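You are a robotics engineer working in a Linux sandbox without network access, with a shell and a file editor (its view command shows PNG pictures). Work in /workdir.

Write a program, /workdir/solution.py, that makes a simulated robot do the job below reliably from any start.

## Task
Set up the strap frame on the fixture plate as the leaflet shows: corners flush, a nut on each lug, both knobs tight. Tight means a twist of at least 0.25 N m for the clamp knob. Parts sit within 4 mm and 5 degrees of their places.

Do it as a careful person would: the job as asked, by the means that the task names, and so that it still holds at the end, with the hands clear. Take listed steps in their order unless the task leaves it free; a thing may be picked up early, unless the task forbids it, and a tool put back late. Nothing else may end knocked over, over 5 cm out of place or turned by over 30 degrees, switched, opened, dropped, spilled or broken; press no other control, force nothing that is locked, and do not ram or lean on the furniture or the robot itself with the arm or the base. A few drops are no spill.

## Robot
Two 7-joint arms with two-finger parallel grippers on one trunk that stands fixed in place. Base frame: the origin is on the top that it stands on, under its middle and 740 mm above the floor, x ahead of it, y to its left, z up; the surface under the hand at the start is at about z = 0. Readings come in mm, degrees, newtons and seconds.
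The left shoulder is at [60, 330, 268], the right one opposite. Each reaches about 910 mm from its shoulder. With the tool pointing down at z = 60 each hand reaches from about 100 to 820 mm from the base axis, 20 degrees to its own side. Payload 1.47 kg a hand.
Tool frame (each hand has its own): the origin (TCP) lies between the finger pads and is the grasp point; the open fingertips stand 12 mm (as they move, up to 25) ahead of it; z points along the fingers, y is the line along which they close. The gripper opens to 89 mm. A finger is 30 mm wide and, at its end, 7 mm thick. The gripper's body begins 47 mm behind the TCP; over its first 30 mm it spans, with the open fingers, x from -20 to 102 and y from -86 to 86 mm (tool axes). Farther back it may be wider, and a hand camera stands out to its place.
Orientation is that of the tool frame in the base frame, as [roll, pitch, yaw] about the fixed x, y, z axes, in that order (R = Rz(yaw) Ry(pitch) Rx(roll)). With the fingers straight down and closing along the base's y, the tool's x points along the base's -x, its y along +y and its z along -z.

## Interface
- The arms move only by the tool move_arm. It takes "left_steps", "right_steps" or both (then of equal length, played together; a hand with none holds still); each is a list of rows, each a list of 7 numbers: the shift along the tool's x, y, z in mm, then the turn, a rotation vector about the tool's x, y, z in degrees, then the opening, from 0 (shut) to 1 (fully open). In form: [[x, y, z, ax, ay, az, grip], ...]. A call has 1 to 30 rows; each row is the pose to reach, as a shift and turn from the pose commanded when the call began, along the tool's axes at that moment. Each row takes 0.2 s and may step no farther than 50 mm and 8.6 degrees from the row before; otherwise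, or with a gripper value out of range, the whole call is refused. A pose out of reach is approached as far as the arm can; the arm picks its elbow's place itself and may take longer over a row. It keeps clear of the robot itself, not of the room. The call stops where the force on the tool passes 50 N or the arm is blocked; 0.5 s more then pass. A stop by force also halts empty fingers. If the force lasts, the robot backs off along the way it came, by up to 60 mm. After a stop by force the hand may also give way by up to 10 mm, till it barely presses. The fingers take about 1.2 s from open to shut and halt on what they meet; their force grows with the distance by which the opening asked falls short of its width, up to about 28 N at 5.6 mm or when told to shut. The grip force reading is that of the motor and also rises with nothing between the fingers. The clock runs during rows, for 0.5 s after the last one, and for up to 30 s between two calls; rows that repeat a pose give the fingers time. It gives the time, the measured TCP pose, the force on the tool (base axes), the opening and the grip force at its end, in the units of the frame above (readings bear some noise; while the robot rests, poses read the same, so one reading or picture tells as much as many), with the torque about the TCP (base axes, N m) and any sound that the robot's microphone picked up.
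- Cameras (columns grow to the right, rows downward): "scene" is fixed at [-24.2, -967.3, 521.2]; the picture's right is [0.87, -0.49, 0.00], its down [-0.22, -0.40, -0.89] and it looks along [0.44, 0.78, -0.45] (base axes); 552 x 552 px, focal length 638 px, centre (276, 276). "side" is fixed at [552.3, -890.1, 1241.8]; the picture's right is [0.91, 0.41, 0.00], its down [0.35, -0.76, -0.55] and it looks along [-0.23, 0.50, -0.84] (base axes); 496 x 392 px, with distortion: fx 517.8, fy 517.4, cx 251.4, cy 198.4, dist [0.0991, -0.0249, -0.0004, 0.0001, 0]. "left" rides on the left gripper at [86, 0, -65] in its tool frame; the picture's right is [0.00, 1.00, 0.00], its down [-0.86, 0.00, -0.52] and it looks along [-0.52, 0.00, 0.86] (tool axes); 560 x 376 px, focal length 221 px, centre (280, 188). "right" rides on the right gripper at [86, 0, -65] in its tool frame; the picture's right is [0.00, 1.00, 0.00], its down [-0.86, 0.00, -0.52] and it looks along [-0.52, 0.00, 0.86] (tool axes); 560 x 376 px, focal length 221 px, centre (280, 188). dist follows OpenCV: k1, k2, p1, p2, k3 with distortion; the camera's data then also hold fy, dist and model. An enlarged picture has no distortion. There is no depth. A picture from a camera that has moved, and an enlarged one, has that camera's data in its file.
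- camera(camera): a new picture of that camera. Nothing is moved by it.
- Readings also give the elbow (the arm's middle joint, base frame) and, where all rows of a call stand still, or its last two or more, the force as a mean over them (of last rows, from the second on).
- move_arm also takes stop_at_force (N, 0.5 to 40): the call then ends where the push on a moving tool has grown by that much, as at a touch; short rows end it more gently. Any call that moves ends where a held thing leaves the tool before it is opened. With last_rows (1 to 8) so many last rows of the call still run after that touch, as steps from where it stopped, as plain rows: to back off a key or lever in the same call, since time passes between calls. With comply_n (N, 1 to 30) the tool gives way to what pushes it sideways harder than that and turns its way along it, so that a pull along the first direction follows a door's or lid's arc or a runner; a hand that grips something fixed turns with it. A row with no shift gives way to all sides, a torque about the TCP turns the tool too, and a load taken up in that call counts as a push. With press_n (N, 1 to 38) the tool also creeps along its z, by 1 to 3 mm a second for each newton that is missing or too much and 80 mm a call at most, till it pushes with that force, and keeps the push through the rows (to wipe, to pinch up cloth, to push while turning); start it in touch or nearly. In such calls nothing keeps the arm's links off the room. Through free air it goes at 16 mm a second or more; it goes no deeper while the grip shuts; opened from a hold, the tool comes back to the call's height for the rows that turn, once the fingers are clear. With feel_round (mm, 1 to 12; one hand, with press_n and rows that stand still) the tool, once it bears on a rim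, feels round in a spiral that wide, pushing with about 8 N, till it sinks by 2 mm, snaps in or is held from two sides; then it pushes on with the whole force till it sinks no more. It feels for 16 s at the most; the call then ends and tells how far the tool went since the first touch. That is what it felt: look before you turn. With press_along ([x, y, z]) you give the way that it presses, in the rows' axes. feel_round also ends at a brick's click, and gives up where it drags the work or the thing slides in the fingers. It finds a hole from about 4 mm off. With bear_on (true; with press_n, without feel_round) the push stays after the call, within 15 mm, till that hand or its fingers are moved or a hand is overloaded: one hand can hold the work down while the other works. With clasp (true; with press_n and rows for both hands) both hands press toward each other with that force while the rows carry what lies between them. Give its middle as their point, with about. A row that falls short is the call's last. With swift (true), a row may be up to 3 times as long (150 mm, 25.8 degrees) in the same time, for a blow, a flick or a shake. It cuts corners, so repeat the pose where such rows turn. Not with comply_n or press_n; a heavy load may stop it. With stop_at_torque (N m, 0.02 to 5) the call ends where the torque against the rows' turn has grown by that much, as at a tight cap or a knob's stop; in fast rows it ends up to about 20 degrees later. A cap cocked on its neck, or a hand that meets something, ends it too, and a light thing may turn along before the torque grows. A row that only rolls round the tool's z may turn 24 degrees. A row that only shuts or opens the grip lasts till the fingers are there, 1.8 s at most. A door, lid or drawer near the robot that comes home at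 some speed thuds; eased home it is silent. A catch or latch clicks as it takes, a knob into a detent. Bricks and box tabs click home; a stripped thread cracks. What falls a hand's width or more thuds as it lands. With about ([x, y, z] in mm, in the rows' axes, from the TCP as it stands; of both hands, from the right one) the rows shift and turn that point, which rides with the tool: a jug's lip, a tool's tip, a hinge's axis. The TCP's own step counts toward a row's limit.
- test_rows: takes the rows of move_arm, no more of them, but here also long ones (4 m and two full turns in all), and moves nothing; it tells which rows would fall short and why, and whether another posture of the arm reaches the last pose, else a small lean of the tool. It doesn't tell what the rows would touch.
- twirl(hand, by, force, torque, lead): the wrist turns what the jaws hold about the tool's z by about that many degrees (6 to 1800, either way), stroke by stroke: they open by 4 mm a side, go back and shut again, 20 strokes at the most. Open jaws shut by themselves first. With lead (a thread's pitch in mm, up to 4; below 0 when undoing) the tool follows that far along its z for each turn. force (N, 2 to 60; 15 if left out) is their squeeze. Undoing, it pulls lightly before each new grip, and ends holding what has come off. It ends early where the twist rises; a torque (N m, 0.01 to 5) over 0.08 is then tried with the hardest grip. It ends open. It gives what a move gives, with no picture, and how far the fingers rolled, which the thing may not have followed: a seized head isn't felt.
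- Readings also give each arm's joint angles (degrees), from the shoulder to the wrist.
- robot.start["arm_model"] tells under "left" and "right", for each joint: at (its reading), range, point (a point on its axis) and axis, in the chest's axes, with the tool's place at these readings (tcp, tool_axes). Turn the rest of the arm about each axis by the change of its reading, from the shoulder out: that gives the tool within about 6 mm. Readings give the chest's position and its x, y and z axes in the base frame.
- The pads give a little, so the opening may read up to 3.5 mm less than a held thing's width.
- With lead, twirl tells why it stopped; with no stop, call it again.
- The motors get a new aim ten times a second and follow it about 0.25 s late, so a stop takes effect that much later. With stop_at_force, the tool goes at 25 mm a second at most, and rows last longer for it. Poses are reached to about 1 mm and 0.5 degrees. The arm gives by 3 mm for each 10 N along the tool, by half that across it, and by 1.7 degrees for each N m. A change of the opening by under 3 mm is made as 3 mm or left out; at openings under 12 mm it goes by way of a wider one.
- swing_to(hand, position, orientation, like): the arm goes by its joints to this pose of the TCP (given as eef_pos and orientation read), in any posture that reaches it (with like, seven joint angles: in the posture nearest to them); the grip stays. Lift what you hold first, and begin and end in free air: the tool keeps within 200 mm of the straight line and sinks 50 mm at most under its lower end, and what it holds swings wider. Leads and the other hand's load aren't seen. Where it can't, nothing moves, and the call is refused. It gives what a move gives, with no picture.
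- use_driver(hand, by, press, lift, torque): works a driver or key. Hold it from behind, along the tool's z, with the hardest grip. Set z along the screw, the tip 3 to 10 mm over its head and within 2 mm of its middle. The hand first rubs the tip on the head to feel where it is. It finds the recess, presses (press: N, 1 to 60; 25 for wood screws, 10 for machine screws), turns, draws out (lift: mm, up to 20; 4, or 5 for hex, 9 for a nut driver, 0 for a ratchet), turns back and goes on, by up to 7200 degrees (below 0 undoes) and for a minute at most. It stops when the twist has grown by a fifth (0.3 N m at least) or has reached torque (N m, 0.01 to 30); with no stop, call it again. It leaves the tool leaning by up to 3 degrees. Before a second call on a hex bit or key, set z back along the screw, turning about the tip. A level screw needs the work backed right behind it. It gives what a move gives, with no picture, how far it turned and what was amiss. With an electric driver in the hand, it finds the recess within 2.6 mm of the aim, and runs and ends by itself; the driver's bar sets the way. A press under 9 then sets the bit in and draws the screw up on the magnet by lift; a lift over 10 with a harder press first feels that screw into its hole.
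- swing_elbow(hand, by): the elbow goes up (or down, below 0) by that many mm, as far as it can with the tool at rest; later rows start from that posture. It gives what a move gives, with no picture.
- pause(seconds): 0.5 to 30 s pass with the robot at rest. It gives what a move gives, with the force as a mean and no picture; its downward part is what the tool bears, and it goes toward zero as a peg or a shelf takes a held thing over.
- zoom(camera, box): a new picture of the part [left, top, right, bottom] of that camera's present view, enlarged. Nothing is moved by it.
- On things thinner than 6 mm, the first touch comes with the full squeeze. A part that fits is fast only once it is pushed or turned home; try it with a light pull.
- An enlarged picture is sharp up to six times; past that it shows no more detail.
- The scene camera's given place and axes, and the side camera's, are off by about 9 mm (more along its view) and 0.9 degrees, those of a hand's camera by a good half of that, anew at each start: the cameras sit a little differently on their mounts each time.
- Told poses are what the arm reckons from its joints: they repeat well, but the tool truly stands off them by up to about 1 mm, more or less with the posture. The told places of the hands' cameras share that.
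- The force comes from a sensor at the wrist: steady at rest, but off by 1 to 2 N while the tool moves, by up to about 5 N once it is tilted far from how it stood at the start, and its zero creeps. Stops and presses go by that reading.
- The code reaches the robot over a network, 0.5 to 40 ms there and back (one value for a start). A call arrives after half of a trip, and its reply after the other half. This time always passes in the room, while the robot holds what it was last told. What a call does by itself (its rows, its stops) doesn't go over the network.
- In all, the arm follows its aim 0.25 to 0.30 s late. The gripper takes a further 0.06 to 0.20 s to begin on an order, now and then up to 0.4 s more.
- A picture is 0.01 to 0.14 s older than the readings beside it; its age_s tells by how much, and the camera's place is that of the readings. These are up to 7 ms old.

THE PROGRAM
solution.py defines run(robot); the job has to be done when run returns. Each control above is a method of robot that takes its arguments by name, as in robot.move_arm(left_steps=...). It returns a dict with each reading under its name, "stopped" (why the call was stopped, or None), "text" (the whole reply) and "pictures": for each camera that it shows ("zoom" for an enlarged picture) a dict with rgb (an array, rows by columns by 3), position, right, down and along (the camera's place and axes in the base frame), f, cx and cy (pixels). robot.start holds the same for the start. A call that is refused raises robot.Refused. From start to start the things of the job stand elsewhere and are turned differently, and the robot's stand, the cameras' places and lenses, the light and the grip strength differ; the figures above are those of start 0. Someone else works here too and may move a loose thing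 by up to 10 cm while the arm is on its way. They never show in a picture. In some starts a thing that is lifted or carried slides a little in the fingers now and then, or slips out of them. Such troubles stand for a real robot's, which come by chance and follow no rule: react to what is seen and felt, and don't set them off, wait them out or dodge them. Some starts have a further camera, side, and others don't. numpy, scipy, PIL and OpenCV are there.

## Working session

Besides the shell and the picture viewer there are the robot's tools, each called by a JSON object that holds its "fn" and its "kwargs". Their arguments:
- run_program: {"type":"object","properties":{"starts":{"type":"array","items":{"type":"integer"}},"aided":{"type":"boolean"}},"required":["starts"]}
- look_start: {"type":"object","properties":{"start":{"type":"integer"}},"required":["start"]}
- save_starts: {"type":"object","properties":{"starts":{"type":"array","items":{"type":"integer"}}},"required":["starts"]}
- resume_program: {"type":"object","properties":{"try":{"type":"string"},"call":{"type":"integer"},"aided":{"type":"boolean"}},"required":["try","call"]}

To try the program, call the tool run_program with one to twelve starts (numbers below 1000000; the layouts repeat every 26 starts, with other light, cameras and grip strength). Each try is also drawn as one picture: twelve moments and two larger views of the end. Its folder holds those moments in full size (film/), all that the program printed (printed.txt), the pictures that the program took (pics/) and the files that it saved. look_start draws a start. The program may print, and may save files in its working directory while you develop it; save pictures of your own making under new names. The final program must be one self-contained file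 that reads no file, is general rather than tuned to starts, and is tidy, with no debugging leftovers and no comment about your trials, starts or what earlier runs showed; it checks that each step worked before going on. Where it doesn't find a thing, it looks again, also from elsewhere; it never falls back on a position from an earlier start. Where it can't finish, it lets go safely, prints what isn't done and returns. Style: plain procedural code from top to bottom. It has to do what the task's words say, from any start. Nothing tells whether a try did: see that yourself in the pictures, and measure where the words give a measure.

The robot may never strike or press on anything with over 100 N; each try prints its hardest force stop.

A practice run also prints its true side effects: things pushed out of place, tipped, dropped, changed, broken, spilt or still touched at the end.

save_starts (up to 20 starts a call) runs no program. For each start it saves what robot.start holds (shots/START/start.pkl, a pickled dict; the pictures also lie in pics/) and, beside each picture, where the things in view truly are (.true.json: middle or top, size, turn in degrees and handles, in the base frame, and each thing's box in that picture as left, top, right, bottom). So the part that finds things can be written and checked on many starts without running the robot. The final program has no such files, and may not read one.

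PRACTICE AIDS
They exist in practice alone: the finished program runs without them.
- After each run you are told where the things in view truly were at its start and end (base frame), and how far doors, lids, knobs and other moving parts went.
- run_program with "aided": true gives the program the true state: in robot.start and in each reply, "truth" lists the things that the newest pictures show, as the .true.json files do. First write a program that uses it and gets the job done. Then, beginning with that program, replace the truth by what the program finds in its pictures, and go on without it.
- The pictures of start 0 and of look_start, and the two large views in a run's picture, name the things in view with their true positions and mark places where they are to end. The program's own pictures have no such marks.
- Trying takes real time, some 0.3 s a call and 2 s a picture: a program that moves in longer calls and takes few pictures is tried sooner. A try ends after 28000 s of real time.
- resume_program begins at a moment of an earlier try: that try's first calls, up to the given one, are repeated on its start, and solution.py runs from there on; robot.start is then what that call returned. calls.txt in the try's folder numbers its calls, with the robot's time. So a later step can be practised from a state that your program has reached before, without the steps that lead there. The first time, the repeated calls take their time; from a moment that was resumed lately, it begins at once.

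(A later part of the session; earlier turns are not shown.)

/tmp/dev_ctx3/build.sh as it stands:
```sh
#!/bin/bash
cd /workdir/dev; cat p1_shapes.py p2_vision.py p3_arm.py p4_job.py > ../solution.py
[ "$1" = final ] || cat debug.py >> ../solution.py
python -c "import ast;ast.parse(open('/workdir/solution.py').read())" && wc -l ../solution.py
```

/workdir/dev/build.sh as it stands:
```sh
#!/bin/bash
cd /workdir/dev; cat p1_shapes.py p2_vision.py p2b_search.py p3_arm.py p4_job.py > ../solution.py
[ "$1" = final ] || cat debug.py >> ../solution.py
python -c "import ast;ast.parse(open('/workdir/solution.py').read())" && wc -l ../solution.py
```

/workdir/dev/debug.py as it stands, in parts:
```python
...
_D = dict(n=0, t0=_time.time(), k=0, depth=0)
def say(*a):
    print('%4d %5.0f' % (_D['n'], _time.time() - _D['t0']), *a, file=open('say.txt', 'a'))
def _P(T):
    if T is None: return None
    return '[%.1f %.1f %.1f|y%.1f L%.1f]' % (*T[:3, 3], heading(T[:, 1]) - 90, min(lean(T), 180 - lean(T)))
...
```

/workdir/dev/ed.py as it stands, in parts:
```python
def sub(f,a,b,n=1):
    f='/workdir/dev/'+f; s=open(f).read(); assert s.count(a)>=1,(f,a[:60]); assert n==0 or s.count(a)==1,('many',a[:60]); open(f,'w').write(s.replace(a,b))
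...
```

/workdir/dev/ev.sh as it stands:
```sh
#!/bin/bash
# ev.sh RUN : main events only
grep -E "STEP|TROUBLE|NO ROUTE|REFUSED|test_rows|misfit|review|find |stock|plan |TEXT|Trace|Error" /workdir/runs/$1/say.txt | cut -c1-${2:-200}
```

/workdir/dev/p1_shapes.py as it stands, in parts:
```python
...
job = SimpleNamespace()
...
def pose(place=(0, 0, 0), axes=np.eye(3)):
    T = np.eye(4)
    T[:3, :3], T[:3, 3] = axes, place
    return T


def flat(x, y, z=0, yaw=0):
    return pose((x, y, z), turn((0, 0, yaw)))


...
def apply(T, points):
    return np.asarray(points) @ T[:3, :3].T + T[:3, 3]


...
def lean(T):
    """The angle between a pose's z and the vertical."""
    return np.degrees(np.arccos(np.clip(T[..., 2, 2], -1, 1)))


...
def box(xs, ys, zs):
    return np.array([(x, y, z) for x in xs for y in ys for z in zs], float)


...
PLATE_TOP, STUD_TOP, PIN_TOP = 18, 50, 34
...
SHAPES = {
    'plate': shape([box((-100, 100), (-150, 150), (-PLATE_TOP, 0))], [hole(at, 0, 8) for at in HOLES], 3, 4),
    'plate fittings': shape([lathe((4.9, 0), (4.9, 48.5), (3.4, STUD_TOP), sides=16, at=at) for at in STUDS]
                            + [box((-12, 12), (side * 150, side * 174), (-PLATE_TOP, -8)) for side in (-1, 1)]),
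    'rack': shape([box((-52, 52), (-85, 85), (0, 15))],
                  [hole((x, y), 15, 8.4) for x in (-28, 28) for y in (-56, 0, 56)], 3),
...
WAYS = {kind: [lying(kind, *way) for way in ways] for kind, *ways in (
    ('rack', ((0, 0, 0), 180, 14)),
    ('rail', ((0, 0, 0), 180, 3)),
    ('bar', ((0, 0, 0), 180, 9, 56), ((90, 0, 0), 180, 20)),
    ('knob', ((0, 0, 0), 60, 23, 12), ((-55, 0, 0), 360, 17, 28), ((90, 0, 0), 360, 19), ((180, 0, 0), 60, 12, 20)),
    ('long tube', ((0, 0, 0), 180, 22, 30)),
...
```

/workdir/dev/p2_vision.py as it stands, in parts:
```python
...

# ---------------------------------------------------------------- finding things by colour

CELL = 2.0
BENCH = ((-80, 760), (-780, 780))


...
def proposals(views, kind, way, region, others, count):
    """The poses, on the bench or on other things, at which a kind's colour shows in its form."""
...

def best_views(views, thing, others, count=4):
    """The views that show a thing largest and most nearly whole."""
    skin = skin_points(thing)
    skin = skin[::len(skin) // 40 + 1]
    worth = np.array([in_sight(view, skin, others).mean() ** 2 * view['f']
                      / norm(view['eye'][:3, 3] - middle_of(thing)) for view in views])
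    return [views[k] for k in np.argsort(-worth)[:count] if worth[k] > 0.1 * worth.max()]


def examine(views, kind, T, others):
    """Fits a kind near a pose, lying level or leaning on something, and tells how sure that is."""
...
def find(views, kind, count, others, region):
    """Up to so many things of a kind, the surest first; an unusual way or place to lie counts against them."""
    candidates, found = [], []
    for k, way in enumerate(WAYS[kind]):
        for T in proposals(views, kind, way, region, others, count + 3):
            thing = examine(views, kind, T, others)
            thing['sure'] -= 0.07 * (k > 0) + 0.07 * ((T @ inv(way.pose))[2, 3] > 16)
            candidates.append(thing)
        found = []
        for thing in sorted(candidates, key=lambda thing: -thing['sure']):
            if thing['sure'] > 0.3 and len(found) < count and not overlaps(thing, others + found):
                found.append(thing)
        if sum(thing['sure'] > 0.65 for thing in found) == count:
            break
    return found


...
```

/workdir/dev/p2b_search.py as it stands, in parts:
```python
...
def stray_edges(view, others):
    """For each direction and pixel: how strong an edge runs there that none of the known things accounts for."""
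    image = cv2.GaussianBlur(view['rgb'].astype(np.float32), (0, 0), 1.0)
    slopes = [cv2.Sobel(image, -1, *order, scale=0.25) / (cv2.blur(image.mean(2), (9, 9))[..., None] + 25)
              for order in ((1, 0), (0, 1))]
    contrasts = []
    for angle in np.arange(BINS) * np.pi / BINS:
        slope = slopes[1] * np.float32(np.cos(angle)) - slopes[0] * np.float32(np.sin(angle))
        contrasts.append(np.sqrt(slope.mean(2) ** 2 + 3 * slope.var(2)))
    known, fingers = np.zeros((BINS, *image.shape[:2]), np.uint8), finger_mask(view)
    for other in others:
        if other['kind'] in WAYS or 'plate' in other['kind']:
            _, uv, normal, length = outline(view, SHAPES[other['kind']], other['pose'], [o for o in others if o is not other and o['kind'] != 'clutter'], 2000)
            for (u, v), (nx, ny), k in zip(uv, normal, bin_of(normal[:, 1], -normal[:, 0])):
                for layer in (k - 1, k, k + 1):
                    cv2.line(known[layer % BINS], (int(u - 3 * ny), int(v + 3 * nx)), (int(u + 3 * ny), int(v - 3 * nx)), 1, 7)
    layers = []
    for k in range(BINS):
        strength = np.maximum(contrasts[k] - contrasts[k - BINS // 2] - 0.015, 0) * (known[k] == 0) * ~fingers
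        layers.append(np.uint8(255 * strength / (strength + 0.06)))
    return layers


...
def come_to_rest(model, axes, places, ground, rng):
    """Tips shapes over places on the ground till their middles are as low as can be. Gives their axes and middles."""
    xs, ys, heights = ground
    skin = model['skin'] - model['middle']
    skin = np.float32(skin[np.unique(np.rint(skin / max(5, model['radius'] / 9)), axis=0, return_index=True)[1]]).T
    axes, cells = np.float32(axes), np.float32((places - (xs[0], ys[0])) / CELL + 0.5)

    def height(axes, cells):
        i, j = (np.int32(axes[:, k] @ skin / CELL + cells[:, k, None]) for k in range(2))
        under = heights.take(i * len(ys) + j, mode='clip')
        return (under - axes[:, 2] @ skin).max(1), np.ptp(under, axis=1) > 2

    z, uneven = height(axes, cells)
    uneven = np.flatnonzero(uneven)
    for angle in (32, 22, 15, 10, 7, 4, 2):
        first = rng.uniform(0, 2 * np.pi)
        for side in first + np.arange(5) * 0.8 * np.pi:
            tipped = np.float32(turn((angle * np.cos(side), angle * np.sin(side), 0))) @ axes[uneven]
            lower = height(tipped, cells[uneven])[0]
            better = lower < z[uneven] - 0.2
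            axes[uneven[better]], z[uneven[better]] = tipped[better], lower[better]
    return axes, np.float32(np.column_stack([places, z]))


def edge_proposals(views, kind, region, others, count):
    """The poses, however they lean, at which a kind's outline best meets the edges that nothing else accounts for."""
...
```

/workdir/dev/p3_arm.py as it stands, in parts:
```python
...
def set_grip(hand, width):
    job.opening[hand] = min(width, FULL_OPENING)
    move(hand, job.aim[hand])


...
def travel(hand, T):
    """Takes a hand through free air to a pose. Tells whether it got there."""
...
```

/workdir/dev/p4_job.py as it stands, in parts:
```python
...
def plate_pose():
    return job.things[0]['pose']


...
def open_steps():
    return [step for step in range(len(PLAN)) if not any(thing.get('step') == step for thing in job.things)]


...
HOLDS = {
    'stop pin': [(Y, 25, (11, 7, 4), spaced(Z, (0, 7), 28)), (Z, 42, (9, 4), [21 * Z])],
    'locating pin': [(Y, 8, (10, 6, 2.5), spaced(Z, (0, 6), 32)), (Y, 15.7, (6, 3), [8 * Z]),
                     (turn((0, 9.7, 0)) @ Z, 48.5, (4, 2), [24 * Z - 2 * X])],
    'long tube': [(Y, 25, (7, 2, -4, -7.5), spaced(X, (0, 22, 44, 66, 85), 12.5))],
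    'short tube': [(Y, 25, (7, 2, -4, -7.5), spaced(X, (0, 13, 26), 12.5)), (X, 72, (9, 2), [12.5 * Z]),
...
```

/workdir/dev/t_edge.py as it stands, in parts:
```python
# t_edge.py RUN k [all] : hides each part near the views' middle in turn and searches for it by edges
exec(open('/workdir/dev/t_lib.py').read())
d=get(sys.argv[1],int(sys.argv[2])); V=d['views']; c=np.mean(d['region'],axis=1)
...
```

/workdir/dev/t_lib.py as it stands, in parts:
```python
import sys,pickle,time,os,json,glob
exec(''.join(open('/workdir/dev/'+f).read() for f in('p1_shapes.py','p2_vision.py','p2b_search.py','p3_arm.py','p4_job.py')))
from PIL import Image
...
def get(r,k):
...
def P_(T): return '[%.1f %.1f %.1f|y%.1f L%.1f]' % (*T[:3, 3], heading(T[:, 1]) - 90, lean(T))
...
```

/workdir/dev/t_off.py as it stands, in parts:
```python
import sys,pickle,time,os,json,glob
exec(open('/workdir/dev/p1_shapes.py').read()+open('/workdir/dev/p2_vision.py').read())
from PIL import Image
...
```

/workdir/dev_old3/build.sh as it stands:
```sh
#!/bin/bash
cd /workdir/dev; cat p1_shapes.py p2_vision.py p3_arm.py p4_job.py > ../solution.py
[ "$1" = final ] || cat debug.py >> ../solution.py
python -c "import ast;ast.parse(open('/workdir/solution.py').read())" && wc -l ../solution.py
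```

View /workdir/m1.png

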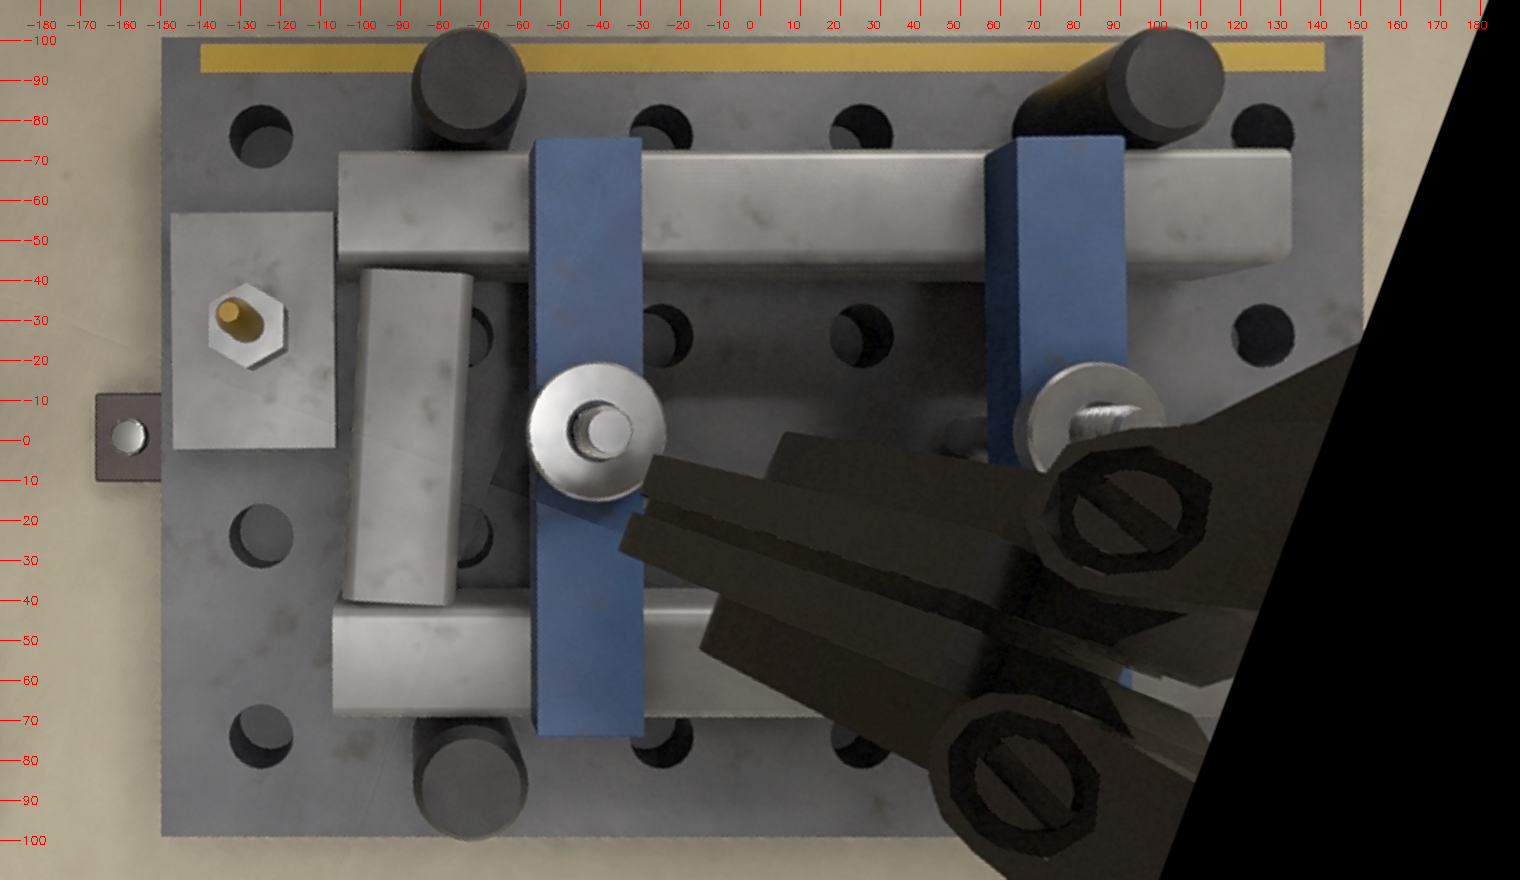

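```bash
cd /workdir/dev; cat > /tmp/e.py <<'E'
from ed import *
sub('p1_shapes.py',"""                            + [box((-12, 12), (side * 150, side * 174), (-PLATE_TOP, -8)) for side in (-1, 1)]),""",
"""                            + [box((-12, 12), (side * 150, side * 172), (-PLATE_TOP, -8)) for side in (-1, 1)]
                            + [box((-98, -91), (-140, 140), (0, 0.3))]),""")
sub('p2b_search.py',"int(v - 3 * nx)), 1, 7)","int(v - 3 * nx)), 1, 8)")
sub('p2b_search.py',"""        return (under - axes[:, 2] @ skin).max(1), np.ptp(under, axis=1) > 2

    z, uneven = height(axes, cells)
    uneven = np.flatnonzero(uneven)
""","""        return (under - axes[:, 2] @ skin).max(1)

    z = height(axes, cells)
""")
sub('p2b_search.py',"""0))) @ axes[uneven]
            lower = height(tipped, cells[uneven])[0]
            better = lower < z[uneven] - 0.2
            axes[uneven[better]], z[uneven[better]] = tipped[better], lower[better]
""","""0))) @ axes
            lower = height(tipped, cells)
            better = lower < z - 0.2
            axes[better], z[better] = tipped[better], lower[better]
""")
s=open('/workdir/dev/p2_vision.py').read(); i=s.index('def best_views'); rest=s[i:]; open('/workdir/dev/p2_vision.py','w').write(s[:i].rstrip()+'\n')
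open('/workdir/dev/p2c_find.py','w').write('\n\n# ---------------------------------------------------------------- finding things\n\n'+rest)
sub('t_lib.py',"'p2b_search.py',","'p2b_search.py','p2c_find.py',")
sub('build.sh',"p2b_search.py","p2b_search.py p2c_find.py")
sub('p2c_find.py',"""    for k, way in enumerate(WAYS[kind]):
        for T in proposals(views, kind, way, region, others, count + 3):
            thing = examine(views, kind, T, others)
            thing['sure'] -= 0.07 * (k > 0) + 0.07 * ((T @ inv(way.pose))[2, 3] > 16)
            candidates.append(thing)
""","""    for k, way in enumerate(WAYS[kind] + [None] * (kind in HOLDS)):
        for T in proposals(views, kind, way, region, others, count + 3) if way else edge_proposals(views, kind, region, others, count + 7):
            thing = examine(views, kind, T, others)
            thing['sure'] -= 0.07 * (lean(T) > 3) + 0.07 * (apply(T, SHAPES[kind]['corners'])[:, 2].min() > 16)
            candidates.append(thing)
""")
E
PYTHONPATH=/workdir/dev python /tmp/e.py; grep -n "p2_vision" *.py | grep -v "^t_lib"; cat >> debug.py <<'E'
_DROPS = '/workdir/dev/drops.txt'
if _os.path.exists(_DROPS):
    _rng = np.random.default_rng(); _dropped = set(); _seat = seat; _MAX_TROUBLES = 40
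    def seat(hand, place):
        step = open_steps()[0]
        if not _dropped:
            _D['plan'] = eval(open(_DROPS).read(), dict(rng=_rng)); _dropped.add(-1); say('DROPS', _D['plan'])
        if step in _D['plan'] and step not in _dropped:
            _dropped.add(step)
            spot = plate_pose() @ flat(_rng.uniform(-95, 95), _rng.uniform(-150, 150), 0, _rng.uniform(-40, 40)) @ pose((0, 0, 0), place[:3, :3]) @ inv(job.held['in_hand'])
            spot[2, 3] = 155
            if travel(hand, spot):
                say('DROP', job.held['kind'], _P(spot)); w = job.held['width']
                job.robot.move_arm(**{hand + '_steps': [[0] * 6 + [min(1, (w + 12) / 89)]] * 2}); set_grip(hand, 0)
        _seat(hand, place)
E
sed -i "s/'p2_vision.py'/'p2_vision.py','p2b_search.py','p2c_find.py'/" t_off.py; echo "sorted(rng.choice(22,7,replace=False).tolist())" > drops.txt; sed -i 's/STEP|/STEP|DROP|/' ev.sh; ./build.sh; cd ..; cat > /tmp/a.py <<'E'
exec(open('/workdir/dev/t_lib.py').read())
for r,k in (('017_start3',317),('017_start3',315),('017_start12',40),('017_start5',38),('017_start6',47)):
    d=get(r,k); t0=time.time(); f=find(d['views'],d['kind'],1,d['others'],d['region']); print([(round(t['sure'],2),P_(t['pose'])) for t in f+d['found']],round(time.time()-t0))
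E
OMP_NUM_THREADS=1 python /tmp/a.py
```

```text
t_off.py:2:exec(open('/workdir/dev/p1_shapes.py').read()+open('/workdir/dev/p2_vision.py').read())
1854 ../solution.py
[(np.float64(0.65), '[330.7 -207.8 17.9|y-183.2 L0.0]'), (np.float64(0.65), '[330.7 -207.8 17.9|y-183.2 L0.0]')] 9
[(np.float64(0.48), '[252.4 -148.2 17.9|y-269.8 L0.0]'), (np.float64(0.48), '[252.4 -148.2 17.9|y-269.8 L0.0]')] 12
[(np.float64(0.66), '[346.1 -248.2 10.1|y3.6 L77.8]'), (np.float64(0.5), '[343.0 -248.1 12.5|y-0.2 L90.0]')] 8
[(np.float64(0.71), '[347.8 -78.7 6.9|y-66.4 L70.9]'), (np.float64(0.65), '[347.7 -78.7 7.5|y-14.3 L71.1]')] 8
[(np.float64(0.83), '[526.4 -174.3 12.5|y-181.6 L90.0]'), (np.float64(0.83), '[526.4 -174.3 12.5|y-181.6 L90.0]')] 3
```

```bash
cd /workdir; ls; ls dev; wc -l dev/p*.py solution.py; cat dev/build.sh
```

```text
dev
dev_old3
m1.png
m2.png
montage.py
pics
runs
shots
solution.py
start0
base0.py
build.sh
collect.py
debug.py
drops.txt
ed.py
ev.sh
exp1.py
exp2.py
fits.py
kin0.py
log.sh
p1_shapes.py
p2_vision.py
p2b_search.py
p2c_find.py
p3_arm.py
p4_job.py
t_all.py
t_cal.py
t_data.py
t_edge.py
t_find.py
t_geo.py
t_hold.py
t_lib.py
t_map.py
t_off.py
t_plan.py
t_reach.py
t_shape.py
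t_show.py
vis.py
   237 dev/p1_shapes.py
   312 dev/p2_vision.py
   119 dev/p2b_search.py
    97 dev/p2c_find.py
   327 dev/p3_arm.py
   651 dev/p4_job.py
  1854 solution.py
  3597 total
#!/bin/bash
cd /workdir/dev; cat p1_shapes.py p2_vision.py p2b_search.py p2c_find.py p3_arm.py p4_job.py > ../solution.py
[ "$1" = final ] || cat debug.py >> ../solution.py
python -c "import ast;ast.parse(open('/workdir/solution.py').read())" && wc -l ../solution.py
```

```bash
cd /workdir; cat dev/p1_shapes.py
```

```text
"""Sets up the strap frame on the fixture plate, in the order of the leaflet.

Lengths are in mm and angles in degrees. A pose is a 4 x 4 matrix. A thing is a dict with its
kind and its pose; a kind's own origin lies under its middle, with z up as it is fitted.
"""
from itertools import combinations
from types import SimpleNamespace

import cv2
import numpy as np
from numpy.linalg import inv, norm
from scipy.optimize import least_squares
from scipy.spatial import ConvexHull
from scipy.spatial.transform import Rotation

job = SimpleNamespace()


class Trouble(Exception):
    """A step did not work."""


# ---------------------------------------------------------------- poses

def turn(rotvec):
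    return Rotation.from_rotvec(rotvec, degrees=True).as_matrix()


def rotvec_of(axes):
    return Rotation.from_matrix(axes).as_rotvec(degrees=True)


def pose(place=(0, 0, 0), axes=np.eye(3)):
    T = np.eye(4)
    T[:3, :3], T[:3, 3] = axes, place
    return T


def flat(x, y, z=0, yaw=0):
    return pose((x, y, z), turn((0, 0, yaw)))


def raised(T, height):
    return flat(0, 0, height) @ T


def apply(T, points):
    return np.asarray(points) @ T[:3, :3].T + T[:3, 3]


def backed(T, distance):
    """A tool's pose moved up, square to the line on which the fingers close."""
    way = (0, 0, 1) - T[2, 1] * T[:3, 1]
    return pose(distance * way / norm(way)) @ T


def apart(A, B):
    """The distance and the angle between two poses."""
    return norm(A[:3, 3] - B[:3, 3]), norm(rotvec_of(A[:3, :3] @ B[:3, :3].T))


def heading(direction):
    return np.degrees(np.arctan2(direction[1], direction[0]))


def lean(T):
    """The angle between a pose's z and the vertical."""
    return np.degrees(np.arccos(np.clip(T[..., 2, 2], -1, 1)))


def hand_axes(yaw, tilt):
    """Fingers down, the camera on the side opposite to yaw and lifted by tilt."""
    return turn((0, 0, yaw)) @ turn((0, tilt, 0)) @ np.diag((-1.0, 1.0, -1.0))


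# ---------------------------------------------------------------- shapes

def box(xs, ys, zs):
    return np.array([(x, y, z) for x in xs for y in ys for z in zs], float)


def lathe(*profile, sides=40, at=(0, 0)):
    angles = np.arange(sides) * 2 * np.pi / sides
    return np.array([(at[0] + r * np.cos(a), at[1] + r * np.sin(a), z) for r, z in profile for a in angles])


def star_grip():
    angles = np.radians([lobe + off for lobe in range(0, 360, 60) for off in (-12, -6, 0, 6, 12)])
    radii = 18.3 + 1.7 * np.cos(6 * angles)
    return np.array([((r - inset) * np.cos(a), (r - inset) * np.sin(a), z)
                     for inset, z in ((0, 14), (0, 24.4), (3.5, 27.5)) for a, r in zip(angles, radii)])


def planes_of(piece):
    return np.unique(ConvexHull(piece).equations.round(5), axis=0)


def skin_of(piece, step):
    """Points spread over the surface of a convex piece."""
    points = []
    for a, b, c in piece[ConvexHull(piece).simplices]:
        n = int(max(norm(b - a), norm(c - a), norm(c - b)) / step) + 1
        u, v = np.nonzero(np.add.outer(np.arange(n + 1), np.arange(n + 1)) <= n)
        points.append(a + np.outer(u, b - a) / n + np.outer(v, c - a) / n)
    points = np.vstack(points)
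    return points[np.unique(np.rint(points / step * 1.5), axis=0, return_index=True)[1]]


def by_y(points):
    return np.asfortranarray(points[points[:, 1].argsort()])


def shape(pieces, rims=(), step=1.5, skin=3.0):
    """A model made of convex pieces, with its edges sampled; a hole's rim is its corners and the way it faces."""
    lines = [(a, b, facing, facing) for rim, facing in rims for a, b in zip(rim, np.roll(rim, 1, axis=0))]
    for piece in pieces:
        hull = ConvexHull(piece)
        for face, neighbours in enumerate(hull.neighbors):
            for corner, other in enumerate(neighbours):
                n1, n2 = hull.equations[face, :3], hull.equations[other, :3]
                if other > face and n1 @ n2 < 0.9999:
                    lines.append((*piece[np.delete(hull.simplices[face], corner)], n1, n2))
    edges = []
    for a, b, n1, n2 in lines:
        n = max(1, round(norm(b - a) / step))
        edges += [(a + (b - a) * (k + 0.5) / n, (b - a) / n, n1, n2) for k in range(n)]
    point, along, n1, n2 = np.array(edges, float).transpose(1, 0, 2)
    corners, bend = np.vstack(pieces), (n1 * n2).sum(1)
    middle = (corners.min(0) + corners.max(0)) / 2
    return dict(pieces=pieces, hulls=[planes_of(piece) for piece in pieces], corners=corners, middle=middle,
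                radius=norm(corners - middle, axis=1).max(), bounds=(corners.min(0), corners.max(0)),
                skin=np.vstack([skin_of(piece, skin) for piece in pieces] + [point[bend < 0.82]]),
                point=point, along=along, n1=n1, n2=n2,
                crease=np.where(bend > 0.99999, 1.0, np.where(bend < 0.82, 0.5, 0.0)))


def hole(at, z, radius, facing=1):
    return lathe((radius * 1.008, z), sides=24, at=at), (0, 0, facing)


def drilled(piece, radius, step=1.5):
    return shape([piece], [hole((0, 0), piece[:, 2].max(), radius), hole((0, 0), 0, radius, -1)], step)


def square_tube(length):
    arc = np.radians((0, 30, 60, 90))
    piece = np.array([(x, side * (10 + 2.5 * np.cos(a)), 12.5 + up * (10 + 2.5 * np.sin(a)))
                      for x in (-length / 2, length / 2) for side in (-1, 1) for up in (-1, 1) for a in arc])
    return shape([piece], [(box((end * length / 2,), (-10.5, 10.5), (2, 23))[[0, 1, 3, 2]], (end, 0, 0))
                           for end in (-1, 1)])


PLATE_TOP, STUD_TOP, PIN_TOP = 18, 50, 34
HOLES = [(x, y) for x in (-75, -25, 25, 75) for y in (-125, -75, -25, 25, 75, 125)]
STUDS = [(0, 50), (0, -50)]
PINS = [(25, 125), (-25, -125)]

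SHAPES = {
    'plate': shape([box((-100, 100), (-150, 150), (-PLATE_TOP, 0))], [hole(at, 0, 8) for at in HOLES], 3, 4),
    'plate fittings': shape([lathe((4.9, 0), (4.9, 48.5), (3.4, STUD_TOP), sides=16, at=at) for at in STUDS]
                            + [box((-12, 12), (side * 150, side * 172), (-PLATE_TOP, -8)) for side in (-1, 1)]
                            + [box((-98, -91), (-140, 140), (0, 0.3))]),
    'rack': shape([box((-52, 52), (-85, 85), (0, 15))],
                  [hole((x, y), 15, 8.4) for x in (-28, 28) for y in (-56, 0, 56)], 3),
    'rail': shape([box((-29, 29), (-109, 109), (0, 4)), box((-9, 9), (-102, 102), (4, 15))], step=3),
    'leaflet': shape([np.vstack([box((0, 4), (-214, 214), (2,)), box((139, 143), (-214, 214), (271,))])], (), 8, 12),
    'column': shape([lathe((64, 0), (64, 12), sides=24), lathe((50, 12), (50, 190), sides=24),
                     lathe((62, 190), (62, 330), sides=24), box((-100, -40), (-35, 35), (0, 70))], (), 20, 8),
    'stand': shape([lathe((52, 0), (52, 135), sides=24), lathe((30, 135), (30, 400), sides=12)], (), 20, 8),
    'clutter': shape([box((-7, 7), (-7, 7), (-120, 0))], (), 20, 7),
    'stop pin': shape([lathe((5.7, 0), (7.7, 1.8), (7.7, 11)), lathe((11.7, 11), (12.5, 12), (12.5, 39.1), (10.5, 42))]),
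    'locating pin': shape([lathe((5.7, 0), (7.85, 2), (7.85, 14.2)), lathe((5.2, 14.2), (5.2, 18), (4, 20)),
                           lathe((4, 18), (4, 42.7), (2, 48))], step=1),
    'long tube': square_tube(208),
    'short tube': square_tube(72),
    'lug': drilled(box((-29, 29), (-20, 20), (0, 6)), 5.7),
    'nut': drilled(lathe((9.82, 0), (9.82, 9), sides=6), 4.2, 1),
    'bar': drilled(box((-62, 62), (-11, 11), (0, 10)), 5.6, 2),
    'washer': drilled(lathe((14, 0), (14, 4.6)), 5.3, 1),
    'knob': shape([star_grip(), lathe((9.4, 0), (9.4, 14))]),
}


def lying(kind, rotvec, period, level, slack=0):
    """A way to lie on a level top. After the period's turn it looks the same, at the level's height it is
    looked for, and let go within the slack's angle of it, it falls into it."""
    axes, model = turn(rotvec), SHAPES[kind]
    place = -axes @ model['middle']
    place[2] = -(model['corners'] @ axes[2]).min()
    return SimpleNamespace(pose=pose(place, axes), period=period, level=level, slack=slack)


COLOURS = {'rack': 'wood', 'rail': 'any', 'bar': 'blue', 'knob': 'red', 'stop pin': 'black', 'locating pin': 'brass'}

# For each kind, in the order in which they are looked for: the ways that it can lie, the fitted way first.
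WAYS = {kind: [lying(kind, *way) for way in ways] for kind, *ways in (
    ('rack', ((0, 0, 0), 180, 14)),
    ('rail', ((0, 0, 0), 180, 3)),
    ('bar', ((0, 0, 0), 180, 9, 56), ((90, 0, 0), 180, 20)),
    ('knob', ((0, 0, 0), 60, 23, 12), ((-55, 0, 0), 360, 17, 28), ((90, 0, 0), 360, 19), ((180, 0, 0), 60, 12, 20)),
    ('long tube', ((0, 0, 0), 180, 22, 30)),
    ('stop pin', ((0, 0, 0), 1, 36, 5), ((0, 90, 0), 360, 13, 25), ((180, 0, 0), 1, 27, 12)),
    ('locating pin', ((0, 0, 0), 1, 11, 8), ((0, 99.7, 0), 360, 6, 40)),
    ('lug', ((0, 0, 0), 180, 5, 60)),
    ('short tube', ((0, 0, 0), 180, 22, 30), ((0, 90, 0), 90, 68)),
    ('washer', ((0, 0, 0), 1, 4, 60)),
    ('nut', ((0, 0, 0), 60, 8, 56), ((90, 0, 0), 180, 9)))}

# The leaflet's steps: the kind and its place on the plate.
PLAN = ([('stop pin', flat(x, y, -12)) for x in (75, -75) for y in (75, -75)]
        + [('locating pin', flat(x, y, -14)) for x, y in PINS]
        + [('long tube', flat(x, 0, 0, 90)) for x in (50, -50)]
        + [('short tube', flat(0, y)) for y in (91.2, -91.2)]
        + [('lug', flat(x, y)) for x, y in PINS]
        + [('nut', flat(x, y, 6)) for x, y in PINS]
        + [('bar', flat(x, y, 25)) for x, y in STUDS]
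        + [('washer', flat(x, y, 35)) for x, y in STUDS]
        + [('knob', flat(x, y, 40)) for x, y in STUDS])


def finger_reach(width):
    """How far the fingertips stand ahead of the TCP; they swing on an arc."""
    return np.sqrt(52.6 ** 2 - ((width - 20) / 2) ** 2) - 27.3


def finger_boxes(inner, outer):
    """Both fingers as (low, high) corners in the tool's frame, for all openings from inner to outer."""
    tip, back = finger_reach(np.clip(20, inner, outer)), min(finger_reach(inner), finger_reach(outer))
    sections = ((15, 7, back - 17.5, tip), (15, 13.5, back - 42, back - 17.5), (13, 24, back - 54, back - 42),
                (13, 43, -75, back - 54))
    return [np.sort([(-half, side * inner / 2, low), (half, side * (outer / 2 + thick), high)], axis=0)
            for half, thick, low, high in sections for side in (-1, 1)]


BODY_BOXES = [np.array(corners, float) for corners in (
    ((-25, -50, -75), (25, 50, -47)), ((-54, -50, -150), (40, 50, -72)), ((20, -24, -115), (103, 24, -47)),
    ((-46, -46, -290), (46, 46, -150)))]
```

```bash
cd /workdir; cat dev/p2_vision.py
```

```text
# ---------------------------------------------------------------- fitting shapes to pictures

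def make_view(picture, hand, tool_pose, width):
    """A picture with its camera's pose, as told and as calibrated, and the fingers that are in the way."""
    axes = Rotation.from_matrix(np.array([picture['right'], picture['down'], picture['along']]).T).as_matrix()
    told = pose(picture['position'], axes)
    fingers = [apply(tool_pose, box(*(corners + ((-1,), (1,))).T)) for corners in finger_boxes(width, width)]
    return dict(rgb=picture['rgb'], told=told, eye=told @ job.camera_fix[hand], hand=hand, f=picture['f'],
                centre=np.array((picture['cx'], picture['cy'])), size=np.array(picture['rgb'].shape[1::-1]),
                fingers=fingers, finger_hulls=[planes_of(piece) for piece in fingers], cache={})


def pixels(view, points):
    local = apply(inv(view['eye']), points)
    return view['centre'] + view['f'] * local[..., :2] / np.maximum(local[..., 2:], 1)


def hidden(points, eye, hulls):
    """Which points lie behind or inside one of the convex hulls, seen from the eye."""
    out = np.zeros(len(points), bool)
    for planes in hulls:
        rate = (eye - points) @ planes[:, :3].T + 1e-9
        crossing = -(points @ planes[:, :3].T + planes[:, 3] + 0.15) / rate
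        enter = np.where(rate < 0, crossing, -np.inf).max(1)
        leave = np.where(rate > 0, crossing, np.inf).min(1)
        out |= (enter < leave) & (leave > 0) & (enter < 1)
    return out


def in_sight(view, points, others):
    """Which points the view shows, past the fingers and the other things."""
    uv, eye = pixels(view, points), view['eye'][:3, 3]
    seen = ((uv > 4) & (uv < view['size'] - 4)).all(1) & ~hidden(points, eye, view['finger_hulls'])
    rays = (points - eye) / norm(points - eye, axis=1)[:, None]
    for other in others:
        model, back = SHAPES[other['kind']], inv(other['pose'])
        near = seen & (norm(np.cross(rays, middle_of(other) - eye), axis=1) < model['radius'])
        if near.any():
            seen[near] = ~hidden(apply(back, points[near]), apply(back, eye), model['hulls'])
    return seen


def middle_of(thing):
    return apply(thing['pose'], SHAPES[thing['kind']]['middle'])


def edges_from(eye, model, most):
    """Which of a shape's edge points show from a place in its own frame, and the weights of all."""
    front1, front2 = (((eye - model['point']) * model[side]).sum(1) > 0 for side in ('n1', 'n2'))
    weight = np.where(front1 != front2, 1.0, model['crease'] * front1)
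    keep = np.flatnonzero(weight)
    keep = keep[::len(keep) // most + 1]
    return keep[~hidden(model['point'][keep], eye, model['hulls'])], weight


def outline(view, model, T, others, most=600):
    """The edge points that the view should show: places, pixels, normals in the picture and weights."""
    keep, weight = edges_from(apply(inv(T), view['eye'][:3, 3]), model, most)
    keep = keep[in_sight(view, apply(T, model['point'][keep]), others)]
    points = apply(T, model['point'][keep])
    uv = pixels(view, points)
    tangent = (pixels(view, points + 0.01 * model['along'][keep] @ T[:3, :3].T) - uv) * 100
    length = norm(tangent, axis=1) + 1e-6
    return points, uv, tangent[:, ::-1] * (-1, 1) / length[:, None], weight[keep] * length


def edge_strength(view, uv, normal, step, reach):
    """The contrast across each edge point, at so many steps to either side of it."""
    level = int(np.clip(np.log2(step) + 0.5, 0, 3))
    if 'pyramid' not in view['cache']:
        pyramid = view['cache']['pyramid'] = [cv2.GaussianBlur(view['rgb'].astype(np.float32), (0, 0), 0.7)]
        for _ in range(3):
            pyramid.append(cv2.pyrDown(pyramid[-1]))
    line = uv[:, None] - 0.5 + normal[:, None] * np.arange(-reach - 1, reach + 2)[:, None] * step
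    slide = normal[:, None, ::-1] * (1.2 * step, -1.2 * step)
    colour = sum(cv2.remap(view['cache']['pyramid'][level], np.float32((line + k * slide) / 2 ** level), None,
                           cv2.INTER_LINEAR, borderMode=cv2.BORDER_REPLICATE) for k in (-1, 0, 1)) / 3
    slope = colour[:, 2:] - colour[:, :-2]
    return np.sqrt(slope.mean(2) ** 2 + 3 * slope.var(2)) / (colour.mean((1, 2))[:, None] + 25)


def edge_readings(views, model, T, basis, others, scale, reach):
    """For all edge points: how they shift with the pose, the contrast round them and their weight."""
    shifts, strengths, weights = [np.zeros((0, 6))], [np.zeros((0, 2 * reach + 1))], [np.zeros(0)]
    for view in views:
        points, uv, normal, weight = outline(view, model, T, others)
        if len(points) >= 8:
            arm = points - apply(T, model['middle'])
            motion = basis[:3].T[:, None] + np.cross(np.radians(basis[3:].T)[:, None], arm)
            shift = ((pixels(view, points + 0.001 * motion) - uv) * normal).sum(2).T * 1000
            step = max(1.0, np.percentile(norm(shift, axis=1), 90) * scale / 7)
            shifts.append(shift / step)
            strengths.append(edge_strength(view, uv, normal, step, reach))
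            weights.append(weight / max(2 * step, weight.mean()))
    return np.vstack(shifts), np.vstack(strengths), np.concatenate(weights)


TRIALS = np.vstack([np.zeros(6), np.random.default_rng(0).uniform(-1, 1, (1200, 6))])


def fit(views, kind, T, spread, others=(), axes=np.eye(3), rounds=4):
    """Moves a pose, by about its spread along and round the axes, till the shape's edges lie on the
    pictures' edges. Gives the pose and the share of the outline that was found."""
    model, spread = SHAPES[kind], np.array(spread, float)
    basis, free = np.kron(np.eye(2), axes) * spread, spread > 0
    moved, share = np.zeros(6), 0.0
    for scale in [0.5 ** k for k in range(rounds)] + [0, 0, 0]:
        reach = 10 if scale else 4
        shift, strength, weight = edge_readings(views, model, T, basis, others, scale, reach)
        rows = np.arange(len(shift))
        if not len(rows):
            return T, 0.0
        if scale:
            response = strength / (strength + 0.12) * weight[:, None] / weight.sum()
            response[:, [0, -1]] = np.median(response, axis=1)[:, None]
            trials = TRIALS * scale * free
            at = np.clip(np.rint(trials @ shift.T).astype(int) + reach, 0, 2 * reach)
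            change = trials[(response[rows, at].sum(1) - 0.01 * ((trials + moved) ** 2).sum(1)).argmax()]
        else:
            inner = strength[:, 1:-1]
            peaks = inner * (inner >= strength[:, :-2]) * (inner >= strength[:, 2:])
            best = (peaks * np.exp(-np.arange(1 - reach, reach) ** 2 / 8)).argmax(1)
            before, top, after = (strength[rows, best + k] for k in range(3))
            offset = best + 1 - reach + np.clip((after - before) / (2 * (2 * top - before - after) + 1e-6), -0.5, 0.5)
            trust = weight * peaks[rows, best] ** 2 / (top ** 2 + 0.06 ** 2)
            change = np.zeros(6)
            for _ in range(5):
                w = trust / (1 + (offset - shift @ change) ** 2) ** 2
                change = np.linalg.solve(shift.T @ (shift * w[:, None]) + 4 * np.eye(6),
                                         shift.T @ (w * offset) - 4 * moved)
            share = (trust / (1 + ((offset - shift @ change) / 1.5) ** 4)).sum() / weight.sum()
        moved += change
        twist, middle = basis @ change, apply(T, model['middle'])
        T = pose(middle + twist[:3], turn(twist[3:])) @ pose(-middle) @ T
    return T, share


def calibrate(views, plate):
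    """Finds how one hand's camera sits on its mount, from its views of the plate. Gives the plate's pose."""
    marks, sightings = np.array([(x, y, 0) for x, y in HOLES], float), []
    for view in views:
        seen = in_sight(view, apply(plate, marks), ())
        if seen.sum() >= 10:
            T, _ = fit([view], 'plate', plate, (20, 20, 18, 0, 0, 2))
            T, share = fit([view], 'plate', T, (3, 3, 3, 1.2, 1.2, 1.2), rounds=2)
            if share > 0.55:
                sightings.append((view, marks[seen], pixels(view, apply(T, marks[seen]))))
    if len(sightings) < 3:
        raise Trouble('the plate shows in too few pictures')

    def misses(values):
        fix, T = pose(values[:3], turn(values[3:6])), flat(*values[6:])
        return np.concatenate([((pixels(dict(view, eye=view['told'] @ fix), apply(T, points)) - seen_at).ravel()
                                * 200 / view['f']) for view, points, seen_at in sightings]
                              + [values[:3] / 8, values[3:6], [3 * (values[8] - PLATE_TOP)]])

    best = least_squares(misses, [0] * 6 + [*plate[:3, 3], heading(plate[:, 0])], loss='soft_l1', f_scale=0.5).x
    for view in views:
        job.camera_fix[view['hand']] = pose(best[:3], turn(best[3:6]))
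        view['eye'] = view['told'] @ job.camera_fix[view['hand']]
    return flat(*best[6:])


# ---------------------------------------------------------------- finding things by colour

CELL = 2.0
BENCH = ((-80, 760), (-780, 780))


def around(point, reach):
    return np.add.outer(point[:2], (-reach, reach))


def ramp(value, low, high):
    return np.clip((value - low) / (high - low), 0, 1)


def tints(view):
    """Per pixel: log brightness, log of red over green and log of blue over green."""
    red, green, blue = np.log(cv2.GaussianBlur(view['rgb'].astype(np.float32), (0, 0), 1.0) + 6).transpose(2, 0, 1)
    return np.dstack([(red + green + blue) / 3, red - green, blue - green])


def finger_mask(view):
    mask = np.zeros(view['rgb'].shape[:2], np.uint8)
    for piece in view['fingers']:
        cv2.fillConvexPoly(mask, cv2.convexHull(pixels(view, piece).astype(np.int32)), 1)
    return cv2.dilate(mask, np.ones((9, 9), np.uint8)) > 0


def learn_table_tint(view):
    """The bench top's tint in this hand's camera: the commonest one among the brighter pixels."""
    values = tints(view)[~finger_mask(view)][::7]
    values = values[values[:, 0] > np.percentile(values[:, 0], 50)]
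    tint = np.median(values, axis=0)
    for _ in range(5):
        tint = np.median(values[norm(values[:, 1:] - tint[1:], axis=1) < 0.08], axis=0)
    job.table_tint[view['hand']] = tint


def colour_map(view, colour):
    """Per pixel, from 0 to 100, how well it matches a colour; -1 where the fingers are."""
    if 'table' not in view['cache']:
        light, red, blue = (tints(view) - job.table_tint[view['hand']]).transpose(2, 0, 1)
        cool = blue - red
        table = ramp(np.abs(cool), 0.2, 0.1) * ramp(light, -1.2, -0.9)
        maps = dict(table=table, any=1 - table,
                    red=ramp(red, 0.4, 0.6),
                    blue=ramp(cool, 0.55, 0.8),
                    wood=ramp(cool, -0.14, -0.24) * ramp(red, 0.6, 0.45),
                    brass=ramp(blue + 0.8 * red, -0.2, -0.4) * ramp(red, 0.02, 0.1),
                    black=ramp(light - 0.4 * ramp(cool, 0.1, 0.2), -0.8, -1.15) * ramp(np.hypot(red, blue), 0.55, 0.4),
                    steel=ramp(cool, 0.08, 0.18) * ramp(cool, 0.7, 0.5) * ramp(light, -1.4, -1.1))
        fingers = finger_mask(view)
        view['cache'].update({name: np.int8(np.where(fingers, -1, 100 * m)) for name, m in maps.items()})
    return view['cache'][colour]


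def looked_up(view, image, points):
    """An image's values where a view shows points, in hundreds; NaN where they are not in the picture."""
    uv = np.float32(pixels(view, points) - 0.5)
    values = cv2.remap(image, uv.reshape(len(uv), -1, 2), None, cv2.INTER_NEAREST, borderValue=-1)
    return np.where(values < 0, np.nan, np.float32(values) / 100).reshape(points.shape[:-1])


def colour_at(view, colour, points):
    return looked_up(view, colour_map(view, colour), points)


def from_above(views, colour, xs, ys, z):
    """For each view, how well the cells of a level plane match a colour."""
    grid = np.stack(np.broadcast_arrays(xs[:, None], ys, z), axis=2)
    return np.array([colour_at(view, colour, grid) for view in views])


def mean_seen(values):
    return np.nansum(values, axis=0) / np.maximum(np.isfinite(values).sum(0), 1)


def depth_in(thing, points):
    """How deep points lie in a thing; below 0, they are at least that far outside."""
    local = apply(inv(thing['pose']), points)
    return np.max([-(local @ planes[:, :3].T + planes[:, 3]).max(-1) for planes in SHAPES[thing['kind']]['hulls']], 0)


def skin_points(thing):
    return apply(thing['pose'], SHAPES[thing['kind']]['skin'])


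def near(thing, others, margin):
    reach = SHAPES[thing['kind']]['radius'] + margin
    return [other for other in others if other is not thing
            and norm(middle_of(other) - middle_of(thing)) < reach + SHAPES[other['kind']]['radius']]


def overlaps(thing, others):
    return any((depth_in(other, skin_points(thing)) > -0.5).mean() > 0.5
               or (depth_in(other, skin_points(thing)) > 3).mean() > 0.05 for other in near(thing, others, 0))


def relief(things, xs, ys):
    """The height of the things over each cell."""
    heights = np.zeros((len(xs), len(ys)), np.float32)
    pieces = [apply(thing['pose'], piece) for thing in things for piece in SHAPES[thing['kind']]['pieces']]
    for piece in sorted(pieces, key=lambda piece: piece[:, 2].max()):
        cells = np.rint((piece[:, 1::-1] - (ys[0], xs[0])) / (xs[1] - xs[0])).astype(np.int32)
        cv2.fillConvexPoly(heights, cv2.convexHull(cells), float(piece[:, 2].max()))
    return heights


def footprint(kind, T, z):
    """Two filters: the mean over this cut through the shape, and over a ring round it."""
    ticks = CELL * np.arange(-(SHAPES[kind]['radius'] // CELL + 5), SHAPES[kind]['radius'] // CELL + 6)
    inside = depth_in(dict(kind=kind, pose=T), np.stack(np.broadcast_arrays(ticks[:, None], ticks, z), axis=2)) > 0
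    ring = (cv2.dilate(inside.astype(np.uint8), np.ones((7, 7), np.uint8)) > 0) & ~inside
    return inside / inside.sum(), ring / ring.sum()


def filtered(cells, kernel):
    return cv2.filter2D(cells.astype(np.float32), -1, kernel.astype(np.float32), borderType=cv2.BORDER_CONSTANT)


def proposals(views, kind, way, region, others, count):
    """The poses, on the bench or on other things, at which a kind's colour shows in its form."""
    rest, period, level, colour = way.pose, way.period, way.level, COLOURS.get(kind, 'steel')
    xs, ys = (np.arange(low, high, CELL) for low, high in region)
    yaws = np.arange(0, period, min(20, 300 / SHAPES[kind]['radius']))
    filters = [footprint(kind, flat(0, 0, 0, yaw) @ rest, level) for yaw in yaws]
    heights, poses = relief(others, xs, ys), []
    open_bench = cv2.dilate(heights, np.ones((11, 11), np.uint8)) == 0
    for support, low, high in ((0, 0, 8), (16, 8, 30), (45, 30, 60)):
        seen = mean_seen(from_above(views, colour, xs, ys, support + level)) * (heights < support + level + 2)
        busy = np.maximum(seen, open_bench * mean_seen(from_above(views, 'any', xs, ys, support + level)))
        scores = np.array([np.float16(filtered(seen, inside) - 0.9 * filtered(busy, ring)) for inside, ring in filters])
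        best = np.float32(scores.max(0)) * (heights >= low) * (heights < high)
        for _ in range(count):
            i, j = np.unravel_index(best.argmax(), best.shape)
            if best[i, j] < 0.2:
                break
            poses.append(flat(xs[i], ys[j], heights[i, j], yaws[scores[:, i, j].argmax()]) @ rest)
            cv2.circle(best, (int(j), int(i)), 9, 0, -1)
    return poses


def colour_share(views, thing, others):
    """How much of a thing's surface shows its colour."""
    colour, skin = COLOURS.get(thing['kind'], 'steel'), skin_points(thing)
    skin = skin[::len(skin) // 300 + 1]
    values = [colour_at(view, colour, skin)[in_sight(view, skin, others)] for view in views]
    return float(mean_seen(np.concatenate(values)))
```

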